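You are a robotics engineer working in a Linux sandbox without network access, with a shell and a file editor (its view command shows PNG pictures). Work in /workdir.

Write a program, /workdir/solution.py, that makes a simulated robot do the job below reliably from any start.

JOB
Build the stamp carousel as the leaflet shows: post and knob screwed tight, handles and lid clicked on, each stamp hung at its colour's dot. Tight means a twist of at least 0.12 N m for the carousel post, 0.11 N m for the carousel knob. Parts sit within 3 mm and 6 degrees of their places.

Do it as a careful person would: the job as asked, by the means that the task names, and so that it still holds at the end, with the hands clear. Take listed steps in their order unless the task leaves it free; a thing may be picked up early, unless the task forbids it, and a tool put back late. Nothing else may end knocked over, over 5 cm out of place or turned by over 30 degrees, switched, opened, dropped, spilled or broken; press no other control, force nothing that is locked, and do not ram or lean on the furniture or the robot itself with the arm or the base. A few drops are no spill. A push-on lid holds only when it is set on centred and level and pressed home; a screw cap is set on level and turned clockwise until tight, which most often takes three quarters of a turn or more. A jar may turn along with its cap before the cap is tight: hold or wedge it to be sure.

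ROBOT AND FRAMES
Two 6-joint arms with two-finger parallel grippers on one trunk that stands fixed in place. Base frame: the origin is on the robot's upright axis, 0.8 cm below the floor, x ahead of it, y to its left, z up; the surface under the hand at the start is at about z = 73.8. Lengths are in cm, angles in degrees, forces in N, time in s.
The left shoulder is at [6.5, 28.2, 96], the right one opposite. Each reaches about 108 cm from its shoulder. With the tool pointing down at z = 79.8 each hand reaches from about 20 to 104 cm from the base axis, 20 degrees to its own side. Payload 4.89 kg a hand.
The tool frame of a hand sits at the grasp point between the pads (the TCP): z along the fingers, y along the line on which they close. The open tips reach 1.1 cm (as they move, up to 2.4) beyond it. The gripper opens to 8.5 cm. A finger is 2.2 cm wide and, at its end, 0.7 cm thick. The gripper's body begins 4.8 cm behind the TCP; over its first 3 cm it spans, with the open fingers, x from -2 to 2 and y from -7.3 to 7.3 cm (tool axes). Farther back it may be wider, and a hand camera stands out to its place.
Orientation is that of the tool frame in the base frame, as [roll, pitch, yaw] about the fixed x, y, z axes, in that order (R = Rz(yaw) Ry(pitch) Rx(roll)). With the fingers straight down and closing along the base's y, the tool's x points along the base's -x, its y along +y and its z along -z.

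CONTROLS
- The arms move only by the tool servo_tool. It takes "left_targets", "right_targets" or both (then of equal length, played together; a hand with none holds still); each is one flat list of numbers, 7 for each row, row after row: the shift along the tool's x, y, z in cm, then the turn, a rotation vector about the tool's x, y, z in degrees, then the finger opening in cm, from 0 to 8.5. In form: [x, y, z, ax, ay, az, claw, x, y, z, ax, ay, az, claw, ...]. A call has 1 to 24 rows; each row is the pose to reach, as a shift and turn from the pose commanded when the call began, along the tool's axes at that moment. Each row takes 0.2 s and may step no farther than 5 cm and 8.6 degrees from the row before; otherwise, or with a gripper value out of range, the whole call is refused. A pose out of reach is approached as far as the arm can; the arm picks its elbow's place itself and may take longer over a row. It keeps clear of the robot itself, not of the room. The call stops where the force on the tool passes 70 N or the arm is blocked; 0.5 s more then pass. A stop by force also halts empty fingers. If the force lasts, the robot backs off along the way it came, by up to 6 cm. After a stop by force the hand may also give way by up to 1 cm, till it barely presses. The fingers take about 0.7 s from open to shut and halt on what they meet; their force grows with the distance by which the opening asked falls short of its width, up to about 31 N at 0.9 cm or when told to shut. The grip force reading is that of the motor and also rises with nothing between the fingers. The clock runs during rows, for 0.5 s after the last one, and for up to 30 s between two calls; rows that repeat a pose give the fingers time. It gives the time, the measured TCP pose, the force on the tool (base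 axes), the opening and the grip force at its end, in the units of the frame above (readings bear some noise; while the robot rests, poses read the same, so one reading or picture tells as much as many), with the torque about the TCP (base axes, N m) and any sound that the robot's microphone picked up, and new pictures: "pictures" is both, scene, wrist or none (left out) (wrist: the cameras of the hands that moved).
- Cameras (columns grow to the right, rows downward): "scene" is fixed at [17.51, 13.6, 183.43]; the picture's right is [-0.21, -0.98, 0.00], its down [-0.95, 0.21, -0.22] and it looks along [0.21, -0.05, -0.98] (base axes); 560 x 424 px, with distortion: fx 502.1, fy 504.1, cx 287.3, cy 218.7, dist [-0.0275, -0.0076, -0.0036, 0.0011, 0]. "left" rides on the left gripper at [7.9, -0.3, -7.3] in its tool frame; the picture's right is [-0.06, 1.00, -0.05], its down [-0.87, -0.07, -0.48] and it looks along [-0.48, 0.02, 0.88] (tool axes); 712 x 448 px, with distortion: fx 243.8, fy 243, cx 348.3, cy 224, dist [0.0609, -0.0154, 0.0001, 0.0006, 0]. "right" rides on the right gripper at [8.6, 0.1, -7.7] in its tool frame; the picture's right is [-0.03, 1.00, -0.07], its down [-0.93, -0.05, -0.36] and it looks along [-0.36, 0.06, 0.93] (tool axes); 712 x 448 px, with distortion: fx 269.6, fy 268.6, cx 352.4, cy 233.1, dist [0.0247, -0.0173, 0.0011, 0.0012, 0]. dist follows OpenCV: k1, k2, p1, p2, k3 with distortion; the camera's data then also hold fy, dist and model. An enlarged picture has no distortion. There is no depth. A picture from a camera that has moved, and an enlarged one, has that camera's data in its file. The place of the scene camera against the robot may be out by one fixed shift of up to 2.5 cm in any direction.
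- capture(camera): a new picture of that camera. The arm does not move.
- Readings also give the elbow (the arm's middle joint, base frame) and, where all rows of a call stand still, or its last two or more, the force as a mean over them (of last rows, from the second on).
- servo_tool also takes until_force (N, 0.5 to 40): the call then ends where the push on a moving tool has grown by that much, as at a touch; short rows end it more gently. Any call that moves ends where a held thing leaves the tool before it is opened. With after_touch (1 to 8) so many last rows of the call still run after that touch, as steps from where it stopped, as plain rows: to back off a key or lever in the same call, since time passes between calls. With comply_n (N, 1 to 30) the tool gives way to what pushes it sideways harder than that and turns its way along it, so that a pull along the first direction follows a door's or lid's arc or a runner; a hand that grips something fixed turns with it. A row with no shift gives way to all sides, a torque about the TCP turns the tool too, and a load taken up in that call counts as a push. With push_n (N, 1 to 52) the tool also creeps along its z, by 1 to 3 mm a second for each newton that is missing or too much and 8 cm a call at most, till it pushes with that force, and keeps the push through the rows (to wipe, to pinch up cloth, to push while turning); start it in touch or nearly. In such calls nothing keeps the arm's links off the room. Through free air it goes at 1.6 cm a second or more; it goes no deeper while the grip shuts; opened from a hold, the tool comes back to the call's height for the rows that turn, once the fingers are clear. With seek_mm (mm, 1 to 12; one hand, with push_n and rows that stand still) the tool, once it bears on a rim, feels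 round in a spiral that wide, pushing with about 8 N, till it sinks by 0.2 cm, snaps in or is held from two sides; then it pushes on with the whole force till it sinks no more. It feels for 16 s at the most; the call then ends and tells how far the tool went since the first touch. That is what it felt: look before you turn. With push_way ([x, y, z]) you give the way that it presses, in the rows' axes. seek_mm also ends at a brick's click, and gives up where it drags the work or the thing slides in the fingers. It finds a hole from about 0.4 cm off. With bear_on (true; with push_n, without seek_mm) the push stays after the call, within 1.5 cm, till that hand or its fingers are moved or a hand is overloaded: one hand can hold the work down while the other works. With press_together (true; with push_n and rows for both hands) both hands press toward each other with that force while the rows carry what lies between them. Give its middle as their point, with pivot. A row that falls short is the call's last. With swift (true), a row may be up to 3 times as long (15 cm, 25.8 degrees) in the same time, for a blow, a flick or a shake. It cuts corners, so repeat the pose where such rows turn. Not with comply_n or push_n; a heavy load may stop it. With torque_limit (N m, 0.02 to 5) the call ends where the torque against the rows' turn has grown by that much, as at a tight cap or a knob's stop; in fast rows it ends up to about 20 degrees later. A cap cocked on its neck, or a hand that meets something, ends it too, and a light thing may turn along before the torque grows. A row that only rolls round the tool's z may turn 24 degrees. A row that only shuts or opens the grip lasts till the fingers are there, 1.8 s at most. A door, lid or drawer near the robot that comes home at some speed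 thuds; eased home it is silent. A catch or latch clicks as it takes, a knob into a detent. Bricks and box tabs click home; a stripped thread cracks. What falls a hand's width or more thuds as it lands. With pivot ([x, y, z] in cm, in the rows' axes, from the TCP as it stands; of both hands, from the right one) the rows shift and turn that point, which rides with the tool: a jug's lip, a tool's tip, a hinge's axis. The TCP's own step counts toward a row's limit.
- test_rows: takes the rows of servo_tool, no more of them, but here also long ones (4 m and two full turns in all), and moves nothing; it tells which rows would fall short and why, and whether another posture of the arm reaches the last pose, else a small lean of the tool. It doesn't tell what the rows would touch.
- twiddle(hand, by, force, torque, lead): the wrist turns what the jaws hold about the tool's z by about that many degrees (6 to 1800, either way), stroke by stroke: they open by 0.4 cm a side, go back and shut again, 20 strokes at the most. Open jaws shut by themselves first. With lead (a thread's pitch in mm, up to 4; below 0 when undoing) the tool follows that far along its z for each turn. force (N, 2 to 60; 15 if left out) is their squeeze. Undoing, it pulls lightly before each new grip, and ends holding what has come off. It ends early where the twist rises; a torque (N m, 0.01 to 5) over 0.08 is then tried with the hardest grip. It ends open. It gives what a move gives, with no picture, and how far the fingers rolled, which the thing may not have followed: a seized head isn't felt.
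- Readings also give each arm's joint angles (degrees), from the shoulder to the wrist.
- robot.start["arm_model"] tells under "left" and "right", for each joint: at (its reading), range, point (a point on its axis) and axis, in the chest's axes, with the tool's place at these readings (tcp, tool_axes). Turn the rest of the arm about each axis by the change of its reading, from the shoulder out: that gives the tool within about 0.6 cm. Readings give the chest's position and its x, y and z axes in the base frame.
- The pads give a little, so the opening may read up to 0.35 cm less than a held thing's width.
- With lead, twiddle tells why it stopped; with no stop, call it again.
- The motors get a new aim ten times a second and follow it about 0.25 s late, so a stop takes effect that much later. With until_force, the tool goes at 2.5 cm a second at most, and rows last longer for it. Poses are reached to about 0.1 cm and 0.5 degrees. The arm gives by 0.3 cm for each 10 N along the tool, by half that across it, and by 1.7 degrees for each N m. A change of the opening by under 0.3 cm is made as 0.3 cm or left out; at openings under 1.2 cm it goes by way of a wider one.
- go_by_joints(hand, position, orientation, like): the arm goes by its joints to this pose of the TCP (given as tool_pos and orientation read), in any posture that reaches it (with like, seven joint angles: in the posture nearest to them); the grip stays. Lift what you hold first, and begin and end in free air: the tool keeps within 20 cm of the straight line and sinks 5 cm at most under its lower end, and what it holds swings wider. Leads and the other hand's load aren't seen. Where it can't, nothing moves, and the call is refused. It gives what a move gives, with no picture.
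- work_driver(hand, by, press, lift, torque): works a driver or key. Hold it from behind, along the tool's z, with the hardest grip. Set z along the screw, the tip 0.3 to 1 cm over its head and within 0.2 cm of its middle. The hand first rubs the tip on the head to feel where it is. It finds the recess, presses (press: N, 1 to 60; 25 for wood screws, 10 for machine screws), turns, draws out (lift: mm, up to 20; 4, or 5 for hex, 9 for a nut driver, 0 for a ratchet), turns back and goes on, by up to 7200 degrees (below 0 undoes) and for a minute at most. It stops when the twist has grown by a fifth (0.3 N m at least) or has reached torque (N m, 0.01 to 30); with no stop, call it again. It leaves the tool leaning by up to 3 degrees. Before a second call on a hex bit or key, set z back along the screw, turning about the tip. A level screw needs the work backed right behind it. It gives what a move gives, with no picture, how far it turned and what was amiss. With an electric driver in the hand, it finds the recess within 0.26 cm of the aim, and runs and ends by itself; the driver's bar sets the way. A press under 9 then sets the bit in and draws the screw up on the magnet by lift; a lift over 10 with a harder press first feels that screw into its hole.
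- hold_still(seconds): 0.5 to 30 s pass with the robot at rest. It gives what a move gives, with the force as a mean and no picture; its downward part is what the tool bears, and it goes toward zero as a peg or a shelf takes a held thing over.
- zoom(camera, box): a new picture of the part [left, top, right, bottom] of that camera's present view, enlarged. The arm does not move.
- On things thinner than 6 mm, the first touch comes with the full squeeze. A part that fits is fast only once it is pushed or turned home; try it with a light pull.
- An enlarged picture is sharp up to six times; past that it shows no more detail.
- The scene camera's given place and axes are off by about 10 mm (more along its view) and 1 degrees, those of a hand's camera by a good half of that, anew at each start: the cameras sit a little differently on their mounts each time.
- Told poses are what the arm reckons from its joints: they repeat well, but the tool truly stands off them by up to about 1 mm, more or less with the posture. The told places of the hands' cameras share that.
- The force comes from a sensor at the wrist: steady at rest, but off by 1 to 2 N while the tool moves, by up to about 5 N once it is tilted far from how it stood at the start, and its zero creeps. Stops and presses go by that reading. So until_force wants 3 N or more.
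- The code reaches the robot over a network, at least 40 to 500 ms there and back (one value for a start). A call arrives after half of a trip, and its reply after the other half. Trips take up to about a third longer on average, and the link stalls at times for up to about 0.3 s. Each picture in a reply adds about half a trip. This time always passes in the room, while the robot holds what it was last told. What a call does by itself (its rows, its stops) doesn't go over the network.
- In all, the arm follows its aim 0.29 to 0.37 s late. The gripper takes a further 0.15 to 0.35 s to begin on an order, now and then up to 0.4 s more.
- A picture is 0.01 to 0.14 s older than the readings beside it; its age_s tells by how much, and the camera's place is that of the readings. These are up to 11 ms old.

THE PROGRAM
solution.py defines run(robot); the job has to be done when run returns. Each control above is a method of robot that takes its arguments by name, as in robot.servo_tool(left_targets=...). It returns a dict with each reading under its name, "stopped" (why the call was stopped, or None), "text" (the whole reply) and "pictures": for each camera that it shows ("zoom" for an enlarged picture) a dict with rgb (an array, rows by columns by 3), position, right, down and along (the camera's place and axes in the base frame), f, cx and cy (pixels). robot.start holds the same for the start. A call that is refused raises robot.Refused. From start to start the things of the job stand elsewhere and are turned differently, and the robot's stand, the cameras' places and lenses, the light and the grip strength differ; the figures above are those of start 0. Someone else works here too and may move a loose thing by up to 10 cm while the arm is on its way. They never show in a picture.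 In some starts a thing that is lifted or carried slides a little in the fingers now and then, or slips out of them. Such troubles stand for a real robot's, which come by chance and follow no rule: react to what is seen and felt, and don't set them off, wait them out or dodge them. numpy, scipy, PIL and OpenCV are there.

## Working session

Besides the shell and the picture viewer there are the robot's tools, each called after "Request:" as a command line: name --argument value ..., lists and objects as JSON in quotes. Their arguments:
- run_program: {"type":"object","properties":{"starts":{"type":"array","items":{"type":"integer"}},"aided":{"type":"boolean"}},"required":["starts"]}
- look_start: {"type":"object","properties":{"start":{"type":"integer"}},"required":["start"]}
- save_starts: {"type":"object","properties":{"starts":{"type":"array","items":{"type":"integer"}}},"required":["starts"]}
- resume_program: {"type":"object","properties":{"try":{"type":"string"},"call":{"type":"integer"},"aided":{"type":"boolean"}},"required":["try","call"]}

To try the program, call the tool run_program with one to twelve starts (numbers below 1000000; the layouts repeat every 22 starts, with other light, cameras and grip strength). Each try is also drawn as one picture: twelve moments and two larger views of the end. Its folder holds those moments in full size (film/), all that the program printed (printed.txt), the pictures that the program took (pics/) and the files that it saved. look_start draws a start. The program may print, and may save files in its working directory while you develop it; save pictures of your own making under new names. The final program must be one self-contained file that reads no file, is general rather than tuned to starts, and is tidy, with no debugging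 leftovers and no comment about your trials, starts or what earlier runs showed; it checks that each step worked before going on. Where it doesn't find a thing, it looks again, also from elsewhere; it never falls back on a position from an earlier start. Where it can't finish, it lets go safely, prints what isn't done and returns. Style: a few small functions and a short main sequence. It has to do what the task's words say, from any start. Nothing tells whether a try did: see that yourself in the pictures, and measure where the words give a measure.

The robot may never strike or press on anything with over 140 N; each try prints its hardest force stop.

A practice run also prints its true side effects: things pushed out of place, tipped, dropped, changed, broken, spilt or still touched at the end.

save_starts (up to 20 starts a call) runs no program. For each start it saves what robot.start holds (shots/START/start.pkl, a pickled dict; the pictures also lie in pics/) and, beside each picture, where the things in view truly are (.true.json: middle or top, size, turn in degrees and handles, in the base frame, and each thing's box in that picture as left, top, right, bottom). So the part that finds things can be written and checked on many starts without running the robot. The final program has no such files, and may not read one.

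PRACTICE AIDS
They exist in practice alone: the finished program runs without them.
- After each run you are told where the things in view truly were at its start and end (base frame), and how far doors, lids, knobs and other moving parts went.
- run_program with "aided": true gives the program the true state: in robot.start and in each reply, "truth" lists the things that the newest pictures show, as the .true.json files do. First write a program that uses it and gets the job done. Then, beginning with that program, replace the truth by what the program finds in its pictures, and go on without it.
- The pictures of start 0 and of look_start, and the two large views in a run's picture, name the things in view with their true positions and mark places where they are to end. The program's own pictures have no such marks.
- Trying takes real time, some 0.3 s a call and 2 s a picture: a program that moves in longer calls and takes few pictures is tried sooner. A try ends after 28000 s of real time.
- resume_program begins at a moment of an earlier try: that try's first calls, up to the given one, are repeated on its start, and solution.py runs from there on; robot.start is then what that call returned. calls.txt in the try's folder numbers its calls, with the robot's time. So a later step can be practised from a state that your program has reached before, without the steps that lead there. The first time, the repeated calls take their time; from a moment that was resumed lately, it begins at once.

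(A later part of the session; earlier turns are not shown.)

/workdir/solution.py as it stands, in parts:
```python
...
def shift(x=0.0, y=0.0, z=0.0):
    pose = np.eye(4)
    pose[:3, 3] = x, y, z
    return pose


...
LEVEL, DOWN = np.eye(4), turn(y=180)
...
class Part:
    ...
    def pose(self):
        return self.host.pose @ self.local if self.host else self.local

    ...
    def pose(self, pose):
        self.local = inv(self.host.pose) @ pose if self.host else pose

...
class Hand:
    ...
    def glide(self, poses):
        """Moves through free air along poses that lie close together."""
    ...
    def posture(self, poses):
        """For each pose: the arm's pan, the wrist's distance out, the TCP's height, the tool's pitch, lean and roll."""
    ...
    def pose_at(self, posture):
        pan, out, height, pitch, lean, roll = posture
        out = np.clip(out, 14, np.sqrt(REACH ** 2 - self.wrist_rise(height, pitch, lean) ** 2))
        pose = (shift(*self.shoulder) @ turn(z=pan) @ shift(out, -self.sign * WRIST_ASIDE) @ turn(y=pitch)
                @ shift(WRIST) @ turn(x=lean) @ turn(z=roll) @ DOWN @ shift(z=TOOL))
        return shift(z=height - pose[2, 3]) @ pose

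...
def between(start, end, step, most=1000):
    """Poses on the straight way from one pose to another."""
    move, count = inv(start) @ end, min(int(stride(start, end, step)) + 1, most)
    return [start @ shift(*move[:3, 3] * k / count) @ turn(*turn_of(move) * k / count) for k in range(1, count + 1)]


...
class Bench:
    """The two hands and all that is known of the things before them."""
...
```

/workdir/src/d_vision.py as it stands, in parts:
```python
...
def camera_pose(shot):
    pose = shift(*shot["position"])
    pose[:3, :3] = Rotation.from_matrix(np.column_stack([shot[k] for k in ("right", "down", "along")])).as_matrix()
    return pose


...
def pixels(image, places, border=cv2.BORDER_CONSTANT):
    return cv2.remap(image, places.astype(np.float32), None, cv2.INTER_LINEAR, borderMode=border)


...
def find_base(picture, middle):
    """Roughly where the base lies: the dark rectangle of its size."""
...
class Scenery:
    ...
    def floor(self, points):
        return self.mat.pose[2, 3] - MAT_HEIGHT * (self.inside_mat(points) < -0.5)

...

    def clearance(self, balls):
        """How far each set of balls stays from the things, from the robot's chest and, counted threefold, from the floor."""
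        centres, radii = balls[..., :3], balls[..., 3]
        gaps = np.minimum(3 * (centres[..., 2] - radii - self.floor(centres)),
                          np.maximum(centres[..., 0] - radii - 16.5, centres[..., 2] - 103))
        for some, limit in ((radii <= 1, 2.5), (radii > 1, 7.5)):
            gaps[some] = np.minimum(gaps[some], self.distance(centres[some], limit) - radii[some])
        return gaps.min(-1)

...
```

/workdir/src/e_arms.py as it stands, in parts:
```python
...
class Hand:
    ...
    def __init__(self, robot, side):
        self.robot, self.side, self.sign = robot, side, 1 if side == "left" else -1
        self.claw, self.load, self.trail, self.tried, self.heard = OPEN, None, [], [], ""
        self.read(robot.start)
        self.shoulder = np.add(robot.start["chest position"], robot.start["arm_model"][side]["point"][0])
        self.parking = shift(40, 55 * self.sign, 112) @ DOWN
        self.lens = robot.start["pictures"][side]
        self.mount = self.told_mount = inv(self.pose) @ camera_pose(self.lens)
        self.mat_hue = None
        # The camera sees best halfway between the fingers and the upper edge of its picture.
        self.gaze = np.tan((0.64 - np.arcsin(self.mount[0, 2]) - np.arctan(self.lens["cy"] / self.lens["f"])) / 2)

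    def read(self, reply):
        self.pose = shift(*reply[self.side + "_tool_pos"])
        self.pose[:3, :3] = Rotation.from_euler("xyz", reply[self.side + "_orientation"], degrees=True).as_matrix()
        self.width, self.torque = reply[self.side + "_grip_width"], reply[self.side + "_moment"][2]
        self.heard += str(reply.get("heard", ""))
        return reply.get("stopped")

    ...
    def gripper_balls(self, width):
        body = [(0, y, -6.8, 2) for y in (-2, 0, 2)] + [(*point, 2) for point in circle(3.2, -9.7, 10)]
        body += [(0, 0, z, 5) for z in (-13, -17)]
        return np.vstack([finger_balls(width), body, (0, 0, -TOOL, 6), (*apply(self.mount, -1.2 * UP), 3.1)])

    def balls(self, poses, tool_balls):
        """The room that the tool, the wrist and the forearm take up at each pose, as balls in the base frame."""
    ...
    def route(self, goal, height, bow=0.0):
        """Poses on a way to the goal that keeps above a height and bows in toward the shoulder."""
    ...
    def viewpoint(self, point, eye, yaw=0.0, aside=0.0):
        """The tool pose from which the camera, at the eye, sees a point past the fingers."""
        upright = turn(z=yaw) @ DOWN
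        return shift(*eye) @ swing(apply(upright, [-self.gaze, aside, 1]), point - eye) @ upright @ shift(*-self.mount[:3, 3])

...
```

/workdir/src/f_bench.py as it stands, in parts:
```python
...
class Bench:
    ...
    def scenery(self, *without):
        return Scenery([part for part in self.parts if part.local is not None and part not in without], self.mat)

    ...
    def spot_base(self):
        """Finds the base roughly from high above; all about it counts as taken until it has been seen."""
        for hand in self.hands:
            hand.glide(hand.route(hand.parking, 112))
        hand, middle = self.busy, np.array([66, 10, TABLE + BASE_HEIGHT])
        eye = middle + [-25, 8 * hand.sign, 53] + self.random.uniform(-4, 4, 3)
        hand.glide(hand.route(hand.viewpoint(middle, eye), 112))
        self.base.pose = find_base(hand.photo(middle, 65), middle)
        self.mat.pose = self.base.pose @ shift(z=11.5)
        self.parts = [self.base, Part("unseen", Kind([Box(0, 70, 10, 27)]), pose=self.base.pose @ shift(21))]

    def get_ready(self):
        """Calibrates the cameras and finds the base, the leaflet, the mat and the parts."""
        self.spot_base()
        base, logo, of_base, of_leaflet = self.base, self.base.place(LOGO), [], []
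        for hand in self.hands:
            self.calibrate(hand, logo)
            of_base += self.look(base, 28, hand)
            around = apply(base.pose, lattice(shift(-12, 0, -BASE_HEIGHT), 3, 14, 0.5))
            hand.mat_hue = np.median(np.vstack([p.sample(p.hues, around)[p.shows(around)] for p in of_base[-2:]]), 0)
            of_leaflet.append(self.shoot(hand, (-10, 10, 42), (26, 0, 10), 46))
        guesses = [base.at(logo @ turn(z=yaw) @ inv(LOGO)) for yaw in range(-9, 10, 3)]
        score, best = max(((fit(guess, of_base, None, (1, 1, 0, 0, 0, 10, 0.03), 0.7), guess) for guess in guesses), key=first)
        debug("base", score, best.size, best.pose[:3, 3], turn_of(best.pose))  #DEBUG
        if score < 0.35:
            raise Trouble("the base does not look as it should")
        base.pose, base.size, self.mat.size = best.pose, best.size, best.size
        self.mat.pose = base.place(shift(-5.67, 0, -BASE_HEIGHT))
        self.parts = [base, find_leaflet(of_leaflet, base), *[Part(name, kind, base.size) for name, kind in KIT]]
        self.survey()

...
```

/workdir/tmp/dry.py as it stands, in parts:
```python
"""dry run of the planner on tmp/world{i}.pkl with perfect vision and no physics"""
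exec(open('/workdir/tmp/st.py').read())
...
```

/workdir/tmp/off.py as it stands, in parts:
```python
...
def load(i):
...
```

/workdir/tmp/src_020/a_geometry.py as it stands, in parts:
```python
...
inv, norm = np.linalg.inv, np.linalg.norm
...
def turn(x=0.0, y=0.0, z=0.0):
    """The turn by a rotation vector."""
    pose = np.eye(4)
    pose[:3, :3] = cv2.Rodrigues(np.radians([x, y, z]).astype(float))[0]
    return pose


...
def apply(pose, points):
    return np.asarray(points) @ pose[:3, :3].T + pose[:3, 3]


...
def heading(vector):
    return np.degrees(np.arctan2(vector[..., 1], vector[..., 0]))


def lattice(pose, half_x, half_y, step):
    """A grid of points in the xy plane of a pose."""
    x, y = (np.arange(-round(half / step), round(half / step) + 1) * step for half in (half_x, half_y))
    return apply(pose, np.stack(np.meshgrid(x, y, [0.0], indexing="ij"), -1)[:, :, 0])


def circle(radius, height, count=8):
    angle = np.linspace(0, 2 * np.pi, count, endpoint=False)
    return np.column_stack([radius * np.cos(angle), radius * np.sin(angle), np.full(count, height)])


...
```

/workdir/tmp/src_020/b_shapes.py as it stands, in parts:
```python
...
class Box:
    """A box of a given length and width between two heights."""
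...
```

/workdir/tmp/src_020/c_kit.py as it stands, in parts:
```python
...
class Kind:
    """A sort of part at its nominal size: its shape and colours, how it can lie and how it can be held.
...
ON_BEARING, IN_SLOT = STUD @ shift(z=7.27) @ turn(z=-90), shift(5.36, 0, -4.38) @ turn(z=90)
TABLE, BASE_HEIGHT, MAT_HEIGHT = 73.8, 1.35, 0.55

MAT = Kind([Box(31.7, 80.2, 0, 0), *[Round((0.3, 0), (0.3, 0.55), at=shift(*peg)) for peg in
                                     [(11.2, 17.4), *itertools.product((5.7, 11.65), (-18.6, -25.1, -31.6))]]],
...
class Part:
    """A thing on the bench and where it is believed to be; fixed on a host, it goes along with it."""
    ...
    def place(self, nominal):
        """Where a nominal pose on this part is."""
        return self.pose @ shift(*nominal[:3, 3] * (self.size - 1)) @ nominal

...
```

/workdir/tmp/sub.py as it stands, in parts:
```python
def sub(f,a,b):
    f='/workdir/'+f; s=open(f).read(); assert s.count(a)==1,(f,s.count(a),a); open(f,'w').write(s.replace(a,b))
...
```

Request:
run_program --starts '[6]' --aided true

```text
start 6: the program ran to its end; ended at 3 s after 1 calls; force stops 0; side effects: none; picture: runs/021_start6/film.png
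truly, at the start (base frame, cm): brass bearing middle [34.6, 23.8, 73.2], turned 2.0 degrees; slotted disc middle [47.8, 47.0, 73.6], turned -64.0 degrees; grey collar middle [59.5, 12.3, 73.2], turned 75.0 degrees; red stamp block middle [33.2, 17.9, 73.9], turned 124.0 degrees; orange stamp block middle [31.3, -11.5, 73.9], turned 135.0 degrees; yellow stamp block middle [32.1, -19.2, 73.9], turned 35.0 degrees; green stamp block middle [28.6, -0.1, 73.7], turned -113.0 degrees; blue stamp block middle [33.1, -32.0, 73.3], turned -30.0 degrees; purple stamp block middle [33.8, 8.0, 73.9], turned -166.0 degrees; small ink pad middle [37.1, 30.1, 73.6], turned 99.0 degrees; carousel post middle [54.7, 31.3, 78.4], turned -144.0 degrees; carousel knob middle [39.3, 12.7, 74.1], turned -106.0 degrees; stamp handle middle [63.9, -10.1, 73.2], turned -27.0 degrees; stamp handle middle [65.8, -16.1, 73.2], turned 30.0 degrees; stamp handle middle [65.8, -24.5, 73.2], turned 64.0 degrees; stamp handle middle [51.0, -3.9, 73.7], turned 142.0 degrees
truly, at the end (base frame, cm): brass bearing middle [34.6, 23.8, 73.2], turned 2.0 degrees; slotted disc middle [47.8, 47.0, 73.6], turned -64.0 degrees; grey collar middle [59.5, 12.3, 73.2], turned 75.0 degrees; red stamp block middle [33.2, 17.9, 73.9], turned 124.0 degrees; orange stamp block middle [31.3, -11.5, 73.9], turned 135.0 degrees; yellow stamp block middle [32.1, -19.2, 73.9], turned 35.0 degrees; green stamp block middle [28.6, -0.1, 73.7], turned -113.0 degrees; blue stamp block middle [33.1, -32.0, 73.3], turned -30.0 degrees; purple stamp block middle [33.8, 8.0, 73.9], turned -166.0 degrees; small ink pad middle [37.1, 30.1, 73.6], turned 99.0 degrees; carousel post middle [54.7, 31.3, 78.4], turned -144.0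 degrees; carousel knob middle [39.3, 12.7, 74.1], turned -106.0 degrees; stamp handle middle [63.9, -10.1, 73.2], turned -27.0 degrees; stamp handle middle [65.8, -16.1, 73.2], turned 30.0 degrees; stamp handle middle [65.8, -24.5, 73.2], turned 64.0 degrees; stamp handle middle [51.0, -3.9, 73.7], turned 142.0 degrees
[70.05, 40.02, 101.44] [20.7, 44.0, 135.81] [-10.3, 20.4, 0.0, 84.7, 105.1, 90.0, -10.3]
2.4 [68.19, 41.83, 112.01] [-180.0, 0.0, 180.0] [-0.3, -1.0, -0.3] [17.41, 43.77, 136.92] [-12.3, 15.7, 0.0, 75.3, 91.1, 90.0, -12.3] stopped in row 9 (left hand): the arm was blocked; the commanded pose is now the measured one
[[0.0, 0.0, -2.1, 0.0, 0.0, -0.0, 8.5], [0.0, 0.0, -4.2, 0.0, 0.0, -0.0, 8.5], [0.0, 0.0, -6.3, 0.0, 0.0, -0.0, 8.5], [0.0, -0.0, -8.4, 0.0, 0.0, -0.0, 8.5], [0.0, -0.0, -10.6, 0.0, 0.0, -0.0, 8.5], [0.0, -0.0, -10.6, 0.0, -0.0, 0.0, 8.5], [1.6, 1.7, -10.6, 0.0, -0.0, 0.0, 8.5], [3.3, 3.4, -10.6, 0.0, -0.0, 0.0, 8.5], [5.0, 4.9, -10.6, 0.0, -0.0, -0.0, 8.5], [6.7, 6.3, -10.6, 0.0, -0.0, -0.0, 8.5], [8.7, 7.8, -10.6, 0.0, -0.0, -0.0, 8.5], [10.5, 9.0, -10.6, 0.0, -0.0, 0.0, 8.5]]
```

```bash
cd /workdir && ls runs/021_start6/film runs/021_start6/pics | tr '\n' ' '; python3 -c "
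import cv2
i=cv2.imread('runs/021_start6/film.png'); print(i.shape); h=i.shape[0]; cv2.imwrite('tmp/m.png',i[int(h*.42):])"
```

```text
runs/021_start6/film: 00_0s.png 01_0s.png 02_0s.png 03_2s.png 04_2s.png 05_2s.png 06_2s.png 07_2s.png 08_2s.png 09_3s.png 10_3s.png 11_3s.png  runs/021_start6/pics: 000_left.json 000_left.png 000_right.json 000_right.png 000_scene.json 000_scene.png 001_left.json 001_left.png 001_scene.json 001_scene.png (1000, 1280, 3)
```

View /workdir/tmp/m.png

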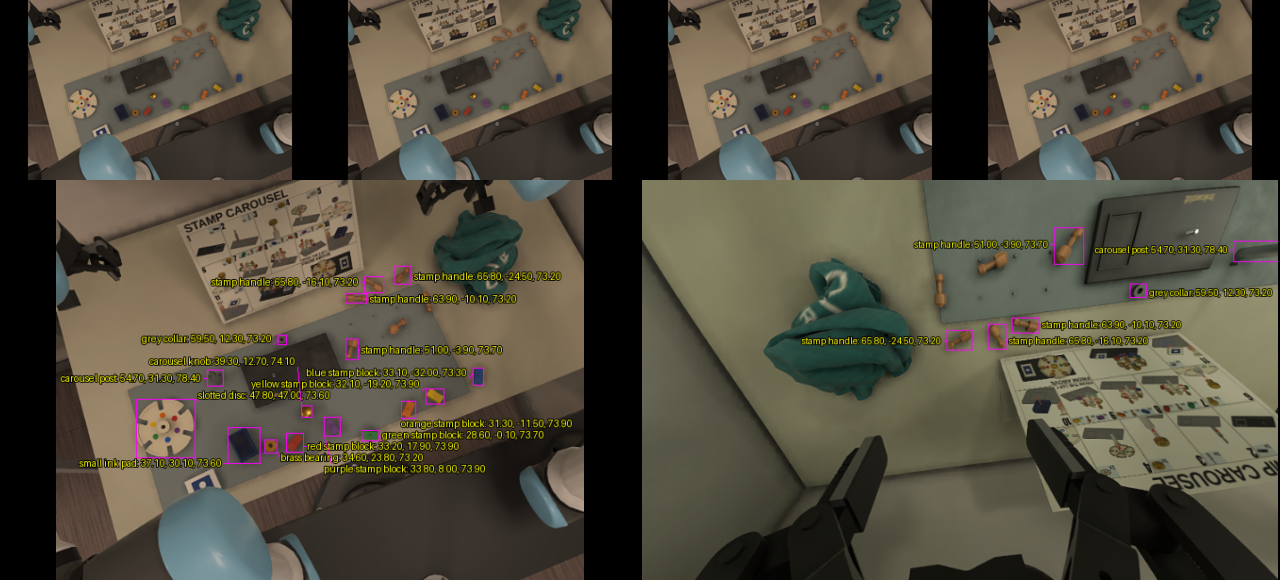

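```bash
cd /workdir && cat src/*.py > solution.py && cat >> solution.py <<'E'

debug=print
def run(robot):
    b=Bench(robot)
    for h in b.hands:
        h.glide(between(h.pose,shift(38,30*h.sign,max(h.pose[2,3],100))@DOWN,2.4))
    for h in b.hands:
        for pitch,roll in ((-50,180),(-65,180)):
            p=h.posture(h.pose)[0]; q=p.copy(); q[[1,2,3,5]]=(20,108,pitch,roll*.98*h.sign)
            if pitch==-65: q[0]+=25*h.sign
            h.glide([h.pose_at(x) for x in np.linspace(p,q,46)]); print(h.pose[:3,3])
            robot.capture(camera=h.side)
E
```

```text
(no output)
```

Request:
run_program --starts '[6,3]' --aided true

```text
start 6: the program crashed; ended at 26 s after 7 calls; force stops 0; side effects: none; picture: runs/022_start6/film.png
truly, at the start (base frame, cm): brass bearing middle [34.6, 23.8, 73.2], turned 2.0 degrees; slotted disc middle [47.8, 47.0, 73.6], turned -64.0 degrees; grey collar middle [59.5, 12.3, 73.2], turned 75.0 degrees; red stamp block middle [33.2, 17.9, 73.9], turned 124.0 degrees; orange stamp block middle [31.3, -11.5, 73.9], turned 135.0 degrees; yellow stamp block middle [32.1, -19.2, 73.9], turned 35.0 degrees; green stamp block middle [28.6, -0.1, 73.7], turned -113.0 degrees; blue stamp block middle [33.1, -32.0, 73.3], turned -30.0 degrees; purple stamp block middle [33.8, 8.0, 73.9], turned -166.0 degrees; small ink pad middle [37.1, 30.1, 73.6], turned 99.0 degrees; carousel post middle [54.7, 31.3, 78.4], turned -144.0 degrees; carousel knob middle [39.3, 12.7, 74.1], turned -106.0 degrees; stamp handle middle [63.9, -10.1, 73.2], turned -27.0 degrees; stamp handle middle [65.8, -16.1, 73.2], turned 30.0 degrees; stamp handle middle [65.8, -24.5, 73.2], turned 64.0 degrees; stamp handle middle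 [51.0, -3.9, 73.7], turned 142.0 degrees
truly, at the end (base frame, cm): brass bearing middle [34.6, 23.8, 73.2], turned 2.0 degrees; slotted disc middle [47.8, 47.0, 73.6], turned -64.0 degrees; grey collar middle [59.5, 12.3, 73.2], turned 75.0 degrees; red stamp block middle [33.2, 17.9, 73.9], turned 124.0 degrees; orange stamp block middle [31.3, -11.5, 73.9], turned 135.0 degrees; yellow stamp block middle [32.1, -19.2, 73.9], turned 35.0 degrees; green stamp block middle [28.6, -0.1, 73.7], turned -113.0 degrees; blue stamp block middle [33.1, -32.0, 73.3], turned -30.0 degrees; purple stamp block middle [33.8, 8.0, 73.9], turned -166.0 degrees; small ink pad middle [37.1, 30.1, 73.6], turned 99.0 degrees; carousel post middle [54.7, 31.3, 78.4], turned -144.0 degrees; carousel knob middle [39.3, 12.7, 74.1], turned -106.0 degrees; stamp handle middle [63.9, -10.1, 73.2], turned -27.0 degrees; stamp handle middle [65.8, -16.1, 73.2], turned 30.0 degrees; stamp handle middle [65.8, -24.5, 73.2], turned 64.0 degrees; stamp handle middle [51.0, -3.9, 73.7], turned 142.0 degrees
[ 51.48  30.71 108.01]
Traceback (most recent call last):
  File "solution.py", line 1592, in run
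    h.glide([h.pose_at(x) for x in np.linspace(p,q,46)]); print(h.pose[:3,3])
    ~~~~~~~^^^^^^^^^^^^^^^^^^^^^^^^^^^^^^^^^^^^^^^^^^^^^
  File "solution.py", line 744, in glide
    raise Trouble(f"the {self.side} arm fell short")
<run_path>.Trouble: the left arm fell short

start 3: the program ran to its end; ended at 54 s after 14 calls; force stops 0; side effects: none; picture: runs/022_start3/film.png
truly, at the start (base frame, cm): brass bearing middle [80.3, 28.8, 73.7], turned 51.0 degrees; slotted disc middle [98.0, 45.7, 74.1], turned -74.0 degrees; grey collar middle [94.2, 34.9, 73.6], turned 170.0 degrees; red stamp block middle [76.8, -22.1, 74.4], turned -94.0 degrees; orange stamp block middle [71.0, -0.9, 74.4], turned -90.0 degrees; yellow stamp block middle [69.2, -7.4, 74.4], turned 121.0 degrees; green stamp block middle [69.7, -20.1, 74.4], turned 88.0 degrees; blue stamp block middle [66.0, -15.6, 74.4], turned 170.0 degrees; purple stamp block middle [64.7, 3.3, 74.4], turned -57.0 degrees; small ink pad middle [70.6, 33.3, 74.1], turned 79.0 degrees; carousel post middle [91.7, 26.0, 78.8], turned 128.0 degrees; carousel knob middle [72.4, 8.7, 74.6], turned -85.0 degrees; stamp handle middle [92.7, -6.4, 74.2], turned 92.0 degrees; stamp handle middle [105.4, -15.2, 73.6], turned -171.0 degrees; stamp handle middle [95.1, -31.2, 73.6], turned -143.0 degrees; stamp handle middle [86.9, -5.9, 74.2], turned -43.0 degrees
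truly, at the end (base frame, cm): brass bearing middle [80.3, 28.8, 73.7], turned 51.0 degrees; slotted disc middle [98.0, 45.7, 74.1], turned -74.0 degrees; grey collar middle [94.2, 34.9, 73.6], turned 170.0 degrees; red stamp block middle [76.8, -22.1, 74.4], turned -94.0 degrees; orange stamp block middle [71.0, -0.9, 74.4], turned -90.0 degrees; yellow stamp block middle [69.2, -7.4, 74.4], turned 121.0 degrees; green stamp block middle [69.7, -20.1, 74.4], turned 88.0 degrees; blue stamp block middle [66.0, -15.6, 74.4], turned 170.0 degrees; purple stamp block middle [64.7, 3.3, 74.4], turned -57.0 degrees; small ink pad middle [70.6, 33.3, 74.1], turned 79.0 degrees; carousel post middle [91.7, 26.0, 78.8], turned 128.0 degrees; carousel knob middle [72.4, 8.7, 74.6], turned -85.0 degrees; stamp handle middle [92.7, -6.4, 74.2], turned 92.0 degrees; stamp handle middle [105.4, -15.2, 73.6], turned -171.0 degrees; stamp handle middle [95.1, -31.2, 73.6], turned -143.0 degrees; stamp handle middle [86.9, -5.9, 74.2], turned -43.0 degrees
[ 51.44  30.69 107.93]
[ 53.12  51.79 108.06]
[ 51.45 -30.77 108.02]
[ 53.02 -51.85 108.07]
```

```bash
cd /workdir && ls runs/022_start{3,6}/pics/*.png | tr '\n' ' '; python3 - <<'E'
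import cv2,glob,numpy as np
F=[f for s in (6,3) for f in sorted(glob.glob(f'runs/022_start{s}/pics/*.png')) if '/000' not in f]
I=[cv2.imread(f) for f in (F[0],F[1],F[2],F[4])]
cv2.imwrite('tmp/m.png',np.vstack([np.hstack(I[:2]),np.hstack(I[2:])]))
E
```

```text
runs/022_start3/pics/000_left.png runs/022_start3/pics/000_right.png runs/022_start3/pics/000_scene.png runs/022_start3/pics/008_left.png runs/022_start3/pics/013_left.png runs/022_start3/pics/018_right.png runs/022_start3/pics/023_right.png runs/022_start6/pics/000_left.png runs/022_start6/pics/000_right.png runs/022_start6/pics/000_scene.png runs/022_start6/pics/008_left.png 
```

View /workdir/tmp/m.png

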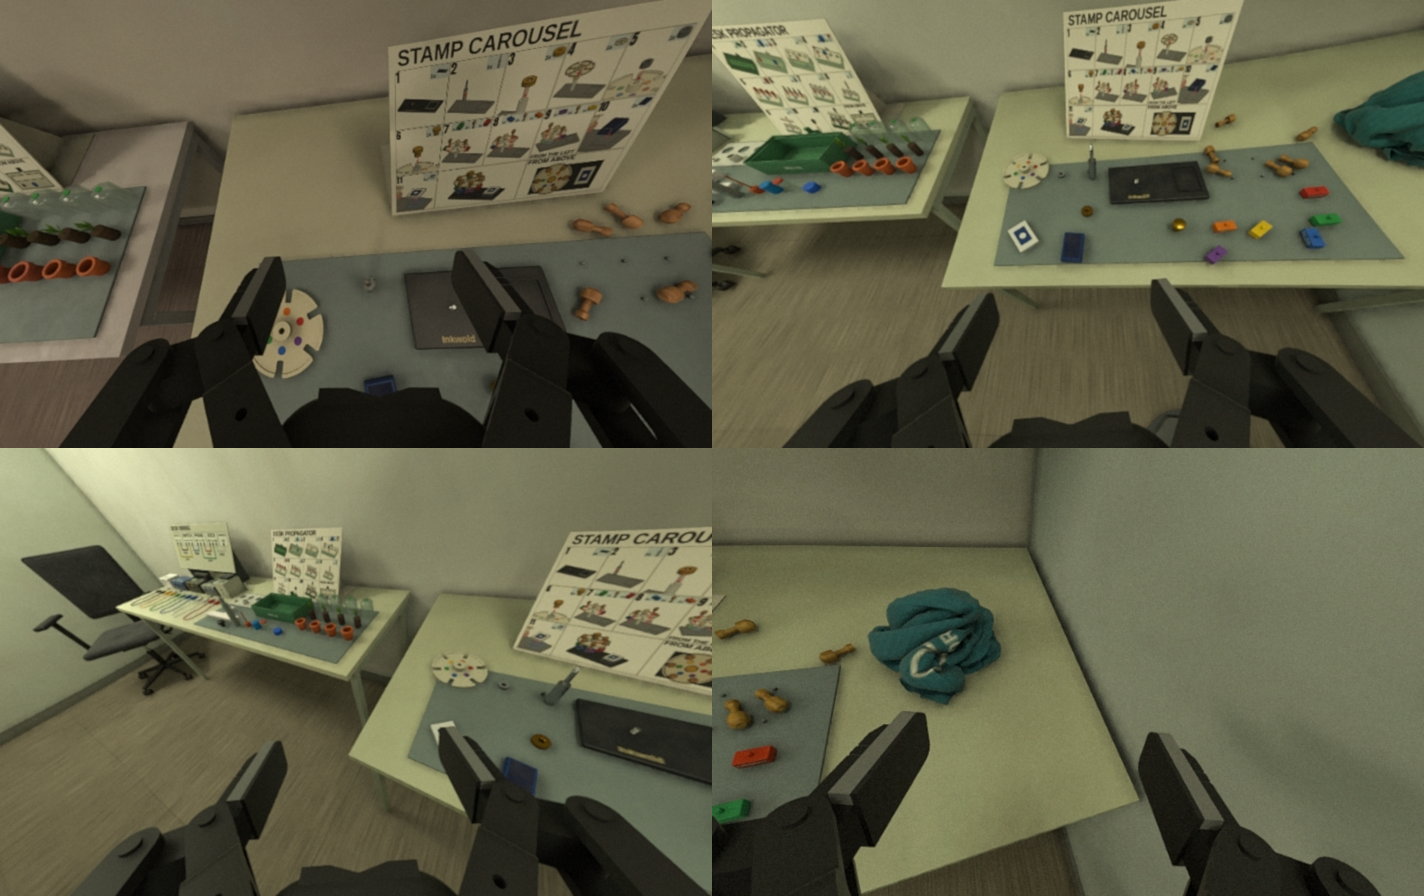

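```bash
cd /workdir && cat src/*.py > solution.py && cat >> solution.py <<'E'

debug=print
def run(robot):
    f=robot.servo_tool; L=[]
    def g(**k):
        r=f(**k); L.append(r); return r
    robot.servo_tool=g
    b=Bench(robot); h=b.left
    for pitch,dp in ((-65,25),(-105,-25)):
        p=h.posture(h.pose)[0]; q=p.copy(); q[[1,2,3]]=(20 if dp>0 else 15,108 if dp>0 else 125,pitch); q[0]+=dp
        try: h.glide([h.pose_at(x) for x in np.linspace(p,q,46)])
        except Trouble as t: print(t,L[-1]['text'][:900])
        print(h.pose[:3,3],h.pose_at(q)[:3,3])
        robot.capture(camera=h.side)
E
```

```text
(no output)
```

Request:
resume_program --try "022_start6" --call 5 --aided true

```text
start 6: the program crashed; ended at 19 s after 0 calls; force stops 0; side effects: none; picture: runs/023_start6/film.png
truly, at the start (base frame, cm): brass bearing middle [34.6, 23.8, 73.2], turned 2.0 degrees; slotted disc middle [47.8, 47.0, 73.6], turned -64.0 degrees; grey collar middle [59.5, 12.3, 73.2], turned 75.0 degrees; red stamp block middle [33.2, 17.9, 73.9], turned 124.0 degrees; orange stamp block middle [31.3, -11.5, 73.9], turned 135.0 degrees; yellow stamp block middle [32.1, -19.2, 73.9], turned 35.0 degrees; green stamp block middle [28.6, -0.1, 73.7], turned -113.0 degrees; blue stamp block middle [33.1, -32.0, 73.3], turned -30.0 degrees; purple stamp block middle [33.8, 8.0, 73.9], turned -166.0 degrees; small ink pad middle [37.1, 30.1, 73.6], turned 99.0 degrees; carousel post middle [54.7, 31.3, 78.4], turned -144.0 degrees; carousel knob middle [39.3, 12.7, 74.1], turned -106.0 degrees; stamp handle middle [63.9, -10.1, 73.2], turned -27.0 degrees; stamp handle middle [65.8, -16.1, 73.2], turned 30.0 degrees; stamp handle middle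 [65.8, -24.5, 73.2], turned 64.0 degrees; stamp handle middle [51.0, -3.9, 73.7], turned 142.0 degrees
truly, at the end (base frame, cm): brass bearing middle [34.6, 23.8, 73.2], turned 2.0 degrees; slotted disc middle [47.8, 47.0, 73.6], turned -64.0 degrees; grey collar middle [59.5, 12.3, 73.2], turned 75.0 degrees; red stamp block middle [33.2, 17.9, 73.9], turned 124.0 degrees; orange stamp block middle [31.3, -11.5, 73.9], turned 135.0 degrees; yellow stamp block middle [32.1, -19.2, 73.9], turned 35.0 degrees; green stamp block middle [28.6, -0.1, 73.7], turned -113.0 degrees; blue stamp block middle [33.1, -32.0, 73.3], turned -30.0 degrees; purple stamp block middle [33.8, 8.0, 73.9], turned -166.0 degrees; small ink pad middle [37.1, 30.1, 73.6], turned 99.0 degrees; carousel post middle [54.7, 31.3, 78.4], turned -144.0 degrees; carousel knob middle [39.3, 12.7, 74.1], turned -106.0 degrees; stamp handle middle [63.9, -10.1, 73.2], turned -27.0 degrees; stamp handle middle [65.8, -16.1, 73.2], turned 30.0 degrees; stamp handle middle [65.8, -24.5, 73.2], turned 64.0 degrees; stamp handle middle [51.0, -3.9, 73.7], turned 142.0 degrees
Traceback (most recent call last):
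  File "solution.py", line 1589, in run
    b=Bench(robot); h=b.left
  File "solution.py", line 896, in __init__
    self.hands = self.left, self.right = Hand(robot, "left"), Hand(robot, "right")
                                                              ~~~~^^^^^^^^^^^^^^^^
  File "solution.py", line 705, in __init__
    self.lens = robot.start["pictures"][side]
                ~~~~~~~~~~~~~~~~~~~~~~~^^^^^^
KeyError: 'right'
```

```bash
cd /workdir && cat src/*.py > solution.py && cat >> solution.py <<'E'

debug=print
def run(robot):
    f=robot.servo_tool; L=[]
    def g(**k):
        r=f(**k); L.append(r); return r
    robot.servo_tool=g
    b=Bench(robot); h=b.left
    h.glide(between(h.pose,shift(38,30,101)@DOWN,2.4))
    for out,z,pitch,dp in ((20,108,-50,0),(20,108,-65,25),(15,125,-105,-25)):
        p=h.posture(h.pose)[0]; q=p.copy(); q[[1,2,3,5]]=(out,z,pitch,176.4); q[0]+=dp
        try: h.glide([h.pose_at(x) for x in np.linspace(p,q,46)])
        except Trouble as t: print(t,L[-1]['text'][:700])
        print(h.pose[:3,3],h.pose_at(q)[:3,3])
        robot.capture(camera=h.side)
E
```

```text
(no output)
```

Request:
run_program --starts '[6]' --aided true

```text
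start 6: the program ran to its end; ended at 36 s after 10 calls; force stops 0; side effects: none; picture: runs/024_start6/film.png
truly, at the start (base frame, cm): brass bearing middle [34.6, 23.8, 73.2], turned 2.0 degrees; slotted disc middle [47.8, 47.0, 73.6], turned -64.0 degrees; grey collar middle [59.5, 12.3, 73.2], turned 75.0 degrees; red stamp block middle [33.2, 17.9, 73.9], turned 124.0 degrees; orange stamp block middle [31.3, -11.5, 73.9], turned 135.0 degrees; yellow stamp block middle [32.1, -19.2, 73.9], turned 35.0 degrees; green stamp block middle [28.6, -0.1, 73.7], turned -113.0 degrees; blue stamp block middle [33.1, -32.0, 73.3], turned -30.0 degrees; purple stamp block middle [33.8, 8.0, 73.9], turned -166.0 degrees; small ink pad middle [37.1, 30.1, 73.6], turned 99.0 degrees; carousel post middle [54.7, 31.3, 78.4], turned -144.0 degrees; carousel knob middle [39.3, 12.7, 74.1], turned -106.0 degrees; stamp handle middle [63.9, -10.1, 73.2], turned -27.0 degrees; stamp handle middle [65.8, -16.1, 73.2], turned 30.0 degrees; stamp handle middle [65.8, -24.5, 73.2], turned 64.0 degrees; stamp handle middle [51.0, -3.9, 73.7], turned 142.0 degrees
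truly, at the end (base frame, cm): brass bearing middle [34.6, 23.8, 73.2], turned 2.0 degrees; slotted disc middle [47.8, 47.0, 73.6], turned -64.0 degrees; grey collar middle [59.5, 12.3, 73.2], turned 75.0 degrees; red stamp block middle [33.2, 17.9, 73.9], turned 124.0 degrees; orange stamp block middle [31.3, -11.5, 73.9], turned 135.0 degrees; yellow stamp block middle [32.1, -19.2, 73.9], turned 35.0 degrees; green stamp block middle [28.6, -0.1, 73.7], turned -113.0 degrees; blue stamp block middle [33.1, -32.0, 73.3], turned -30.0 degrees; purple stamp block middle [33.8, 8.0, 73.9], turned -166.0 degrees; small ink pad middle [37.1, 30.1, 73.6], turned 99.0 degrees; carousel post middle [54.7, 31.3, 78.4], turned -144.0 degrees; carousel knob middle [39.3, 12.7, 74.1], turned -106.0 degrees; stamp handle middle [63.9, -10.1, 73.2], turned -27.0 degrees; stamp handle middle [65.8, -16.1, 73.2], turned 30.0 degrees; stamp handle middle [65.8, -24.5, 73.2], turned 64.0 degrees; stamp handle middle [51.0, -3.9, 73.7], turned 142.0 degrees
[ 51.42  30.74 107.98] [ 51.50003444  30.56172835 108.        ]
[ 53.16  51.83 108.  ] [ 53.14154527  51.63086139 108.        ]
the left arm fell short time: 36.3
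left_tool_pos: [46.18, 33.33, 122.03]
left_orientation: [-28.9, -80.5, -143.6]
left_ft_force: [-0.7, -0.6, -1.0]
left_moment: [-0.14, -0.1, 0.26]
left_grip_width: 8.52
left_finger_force: 0.0
left_joint angles: [-6.3, -14.1, 0.0, 150.9, 235.1, 90.9, 175.3]
left_elbow: [-4.2, 40.2, 137.19]
left hand out of reach, approached as far as the arm can: row 15 (row 15: joint 6 at its end (1 is at the shoulder); short by 0.6 cm and 2.0 degrees)
right_tool_pos: [64.84, -26.87, 105.88]
right_orientation: [180.0, 0.0, -180.0]
right_ft_force: [-0.2, 0.0, 0.0]
right_moment: [0.01, -0.03, -0.01]
right_grip_width: 8.52
right_finger_force: 0.0
right_joint angles: [1.7, 14.6, 0.0, 85.8, 100.3, 90.0,
[ 46.18  33.33 122.03] [ 42.66080805  30.28805806 125.        ]
```

```bash
cd /workdir && python3 - <<'E'
import cv2,glob,numpy as np
F=[f for f in sorted(glob.glob(f'runs/024_start6/pics/*.png')) if '/000' not in f]
I=[cv2.imread(f) for f in F[-2:]]
cv2.imwrite('tmp/m.png',cv2.resize(np.hstack(I),None,fx=.8,fy=.8))
E
cat runs/022_start6/calls.txt; cat runs/024_start6/calls.txt
```

```text
1 3.9 s servo_tool
2 7.5 s servo_tool
3 13.1 s servo_tool
4 18.8 s servo_tool
5 18.9 s capture
6 24.7 s servo_tool
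7 25.8 s servo_tool
1 3.9 s servo_tool
2 9.5 s servo_tool
3 15.2 s servo_tool
4 15.3 s capture
5 21.0 s servo_tool
6 26.7 s servo_tool
7 26.8 s capture
8 32.5 s servo_tool
9 36.3 s servo_tool
10 36.4 s capture
```

View /workdir/tmp/m.png

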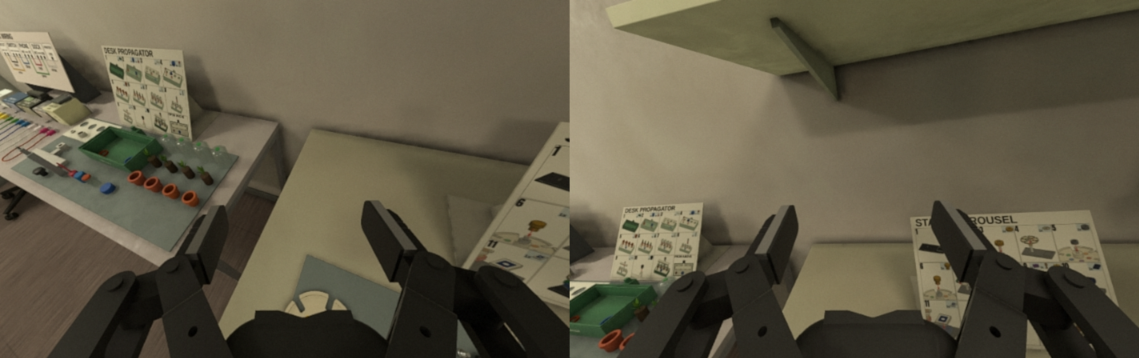

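```bash
cd /workdir && cat > tmp/room.py <<'E'
exec(open('/workdir/tmp/st.py').read())
class Cam:
    def __init__(s,f):
        J=json.load(open(f[:-4]+'.json')); s.P=camera_pose(J); s.K=np.array([[J['f'],0,J['cx']],[0,J.get('fy',J['f']),J['cy']],[0,0,1]]); s.d=np.array(J.get('dist',[0]*5),float); s.im=cv2.imread(f)
    def ray(s,u,v): return s.P[:3,:3]@np.append(cv2.undistortPoints(np.float64([[[u,v]]]),s.K,s.d).ravel(),1)
    def hit(s,u,v,B,axis,val):
        e=apply(inv(B),s.P[:3,3]); r=B[:3,:3].T@s.ray(u,v); return e+r*(val-e[axis])/r[axis]
    def proj(s,pts):
        L=apply(inv(s.P),pts).reshape(-1,3); ok=(L[:,2]>1)&(norm(L[:,:2],axis=1)<1.8*L[:,2]); p=cv2.projectPoints(L,np.zeros(3),np.zeros(3),s.K,s.d)[0][:,0]; p[~ok]=-99; return p.reshape(*np.shape(pts)[:-1],2)
E
cat > tmp/t1.py <<'E'
exec(open('tmp/room.py').read())
F=[f for f in sorted(glob.glob(f'runs/024_start6/pics/*.png')) if '/000' not in f]
B=shift(50.94,12.56,74.01)@turn(z=1.26); T=-1.96
a,b=Cam(F[1]),Cam(F[2])
print('table back',a.hit(312/.8,130/.8,B,2,T),a.hit(515/.8,163/.8,B,2,T),b.hit((803-570)/.8,243/.8,B,2,T),b.hit((905-570)/.8,245/.8,B,2,T))
print('other desk',a.hit(280/.8,123/.8,B,2,T),a.hit(190/.8,255/.8,B,2,T))
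for W in (38,40,42):
    j=[b.hit((u-570)/.8,v/.8,B,0,W) for u,v in ((778,75),(1135,8),(838,99))]; print(W,'junction',*j,'front',b.hit((617-570)/.8,27/.8,B,2,j[0][2]),b.hit((740-570)/.8,2/.8,B,2,j[0][2]),'bracket tip',b.hit((773-570)/.8,19/.8,B,2,j[0][2]))
print('wrist',apply(inv(B),[68.2,41.8,136.2]))
E
python3 tmp/t1.py
```

```text
table back [53.86 53.14 -1.96] [53.8  -2.31 -1.96] [56.77 59.58 -1.96] [54.26 13.05 -1.96]
other desk [54.86 66.58 -1.96] [ 1.01 68.26 -1.96]
38 junction [38.   43.68 65.72] [ 38.   -28.92  65.06] [38.   29.15 57.85] front [ 6.41 44.08 65.72] [ 7.53 31.26 65.72] bracket tip [11.71 30.27 65.72]
40 junction [40.   44.62 66.14] [ 40.   -30.83  65.45] [40.   29.52 57.97] front [ 7.17 45.04 66.14] [ 8.33 31.72 66.14] bracket tip [12.68 30.68 66.14]
42 junction [42.   45.56 66.56] [ 42.   -32.74  65.85] [42.   29.89 58.08] front [ 7.93 46.   66.56] [ 9.13 32.18 66.56] bracket tip [13.64 31.1  66.56]
wrist [17.9  28.85 62.19]
```

```bash
cd /workdir && cat > tmp/t1.py <<'E'
exec(open('tmp/room.py').read())
ims=[]
for i in range(12):
    s,mat,parts=pickle.load(open(f'tmp/world{i}.pkl','rb')); c=Cam(f'shots/{i}/pics/000_scene.png')
    g=lattice(mat@shift(18,-25,-.55),45,75,.42)[::-1,::-1]; im=pixels(c.im,c.proj(g))
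    for x in range(-20,61,10):
        for y in range(-100,51,10): cv2.circle(im,(int((50-y)/.42),int((63-x)/.42)),1,(0,0,255) if x and y%50 else (255,255,0),-1)
    cv2.putText(im,'%d x%.0f yaw%.0f s%.2f'%(i,mat[0,3],heading(mat[:,0]),s),(3,12),0,.45,(0,255,255)); ims.append(im)
cv2.imwrite('tmp/m.png',np.vstack([np.hstack(ims[k:k+4]) for k in (0,4,8)]))
s,mat,parts=pickle.load(open(f'tmp/world3.pkl','rb')); c=Cam('runs/022_start3/pics/023_right.png')
print('corner',c.hit(1028-712,548-448,mat,2,-.55),c.hit(1138-712,800-448,mat,2,-.55))
E
python3 tmp/t1.py
```

```text
corner [ 59.62 -86.31  -0.55] [-20.85 -86.46  -0.55]
```

View /workdir/tmp/m.png

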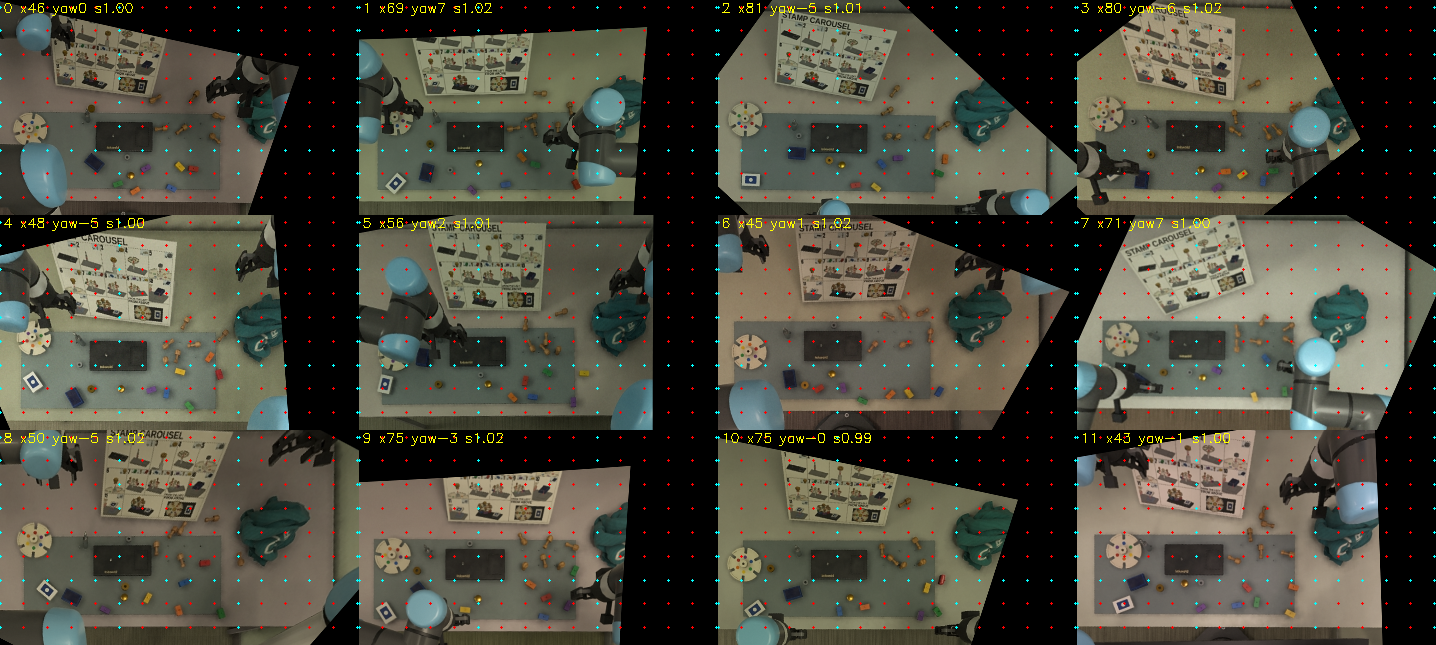

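```bash
cd /workdir && PYTHONPATH=tmp python3 - <<'E'
from sub import *
V,A,B,W,K='src/d_vision.py','src/e_arms.py','src/f_bench.py','src/g_work.py','src/c_kit.py'
between(V,"    def clearance(self, balls):","        for some, limit in ((radii",'''    def headroom(self, points):
        """How far points are from the two walls, the shelf, the next desk, the cloth and the robot's chest."""
        x, y, z = np.moveaxis(apply(inv(self.mat.pose), points), -1, 0)
        return np.min([59 - x, y + 85.5, np.maximum(18.5 - x, 74 - 0.28 * x - z), np.maximum(75 - y, z - 20),
                       norm([x - 16, y + 60, z + 6], axis=0) - 15.5,
                       np.maximum(points[..., 0] - 16.5, points[..., 2] - 97)], 0)

    def clearance(self, balls):
        """How far each set of balls stays from the things, the room and, counted threefold, the floor."""
        centres, radii = balls[..., :3], balls[..., 3]
        gaps = np.minimum(3 * (centres[..., 2] - radii - self.floor(centres)), self.headroom(centres) - radii)
''')
sub(A,"shift(40, 55 * self.sign, 112)","shift(36, 47 * self.sign, 112)")
sub(B,"hand.glide(hand.route(hand.parking, 112))","hand.glide(hand.route(hand.parking, 105))")
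sub(B,'''        self.mat.pose = self.base.pose @ shift(z=11.5)
        self.parts = [self.base, Part("unseen", Kind([Box(0, 70, 10, 27)]), pose=self.base.pose @ shift(21))]
''','''        self.mat.pose = self.base.place(UNDER_BASE)
        unseen = Kind([Box(0, 70, 10, 27, at=shift(21)), Box(44, 90, 10.5, 10.5)])
        self.parts = [self.base, Part("unseen", unseen, pose=self.base.pose)]
''')
sub(B,"base.place(shift(-5.67, 0, -BASE_HEIGHT))","base.place(UNDER_BASE)")
sub(K,"TABLE, BASE_HEIGHT, MAT_HEIGHT = 73.8, 1.35, 0.55\n","TABLE, BASE_HEIGHT, MAT_HEIGHT = 73.8, 1.35, 0.55\nUNDER_BASE = shift(-5.67, 0, -BASE_HEIGHT)\n")
E
cat > tmp/t1.py <<'E'
exec(open('tmp/room.py').read())
for i in range(20):
    c=Cam(f'shots/{i}/pics/000_scene.png'); c.rgb=c.im; c.sample=lambda im,g:pixels(im,c.proj(g),cv2.BORDER_REPLICATE)
    try: P=find_base(c,np.array([66,10,75.]))
    except Trouble: print(i,'?'); continue
    b=Bench(types.SimpleNamespace(start=pickle.load(open(f'/workdir/shots/{i}/start.pkl','rb')))); b.mat.pose=P@UNDER_BASE; sc=b.scenery(); out=[]
    def room(h,poses): B=h.balls(np.array(poses),h.gripper_balls(8.5)); return (sc.headroom(B[...,:3])-B[...,3]).min()
    for h in b.hands: out+=[room(h,[h.pose]),room(h,h.route(h.parking,105)),room(h,[h.parking])]; h.pose=h.parking
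    h=b.left; m=np.array([66,10,75.]); out.append(room(h,h.route(h.viewpoint(m,m+[-21,8,57]),112)))
    print(i,P[:2,3].round(),round(heading(P[:,0])),np.round(out))
E
python3 tmp/t1.py
```

```text
0 [51.  3.] -1 [10.  5. 18.  7.  7. 18.  7.]
1 [74.  8.] 7 [15. 11. 18. 18. 17. 18. 18.]
2 [85. 19.] -6 [21. 16. 18. 15.  2.  2. 18.]
3 [86. 10.] -7 [27. 18. 18. 20. 10. 10. 18.]
4 [51.  9.] -6 [15.  9. 18.  7.  6. 16.  7.]
5 ?
6 [52. 15.] 1 [ 9.  6. 18.  7.  7. 13.  7.]
7 [79. 16.] 6 [28. 18. 18. 22. 16. 18. 18.]
8 [57.  2.] -4 [ 7.  7. 18.  7.  7. 18. 14.]
9 [81.  1.] -3 [23. 16. 18. 21. 16. 18. 18.]
10 [80.  3.] 0 [24. 17. 18. 19. 15. 18. 18.]
11 [51. 11.] -1 [ 8.  7. 18.  7.  7. 15.  7.]
12 [80.  0.] 0 [27. 18. 18. 22. 17. 18. 18.]
13 [52. 11.] 4 [ 8.  7. 18.  7.  7. 18.  7.]
14 [45. 10.] 2 [ 6.  5. 14. 11.  8. 18.  0.]
15 ?
16 [53. 20.] 6 [14.  8. 18. 15.  8. 11.  9.]
17 ?
18 [85.  9.] 5 [26. 18. 18. 26. 18. 18. 18.]
19 [55. 15.] 4 [ 9.  8. 18. 14.  7. 15.  9.]
```

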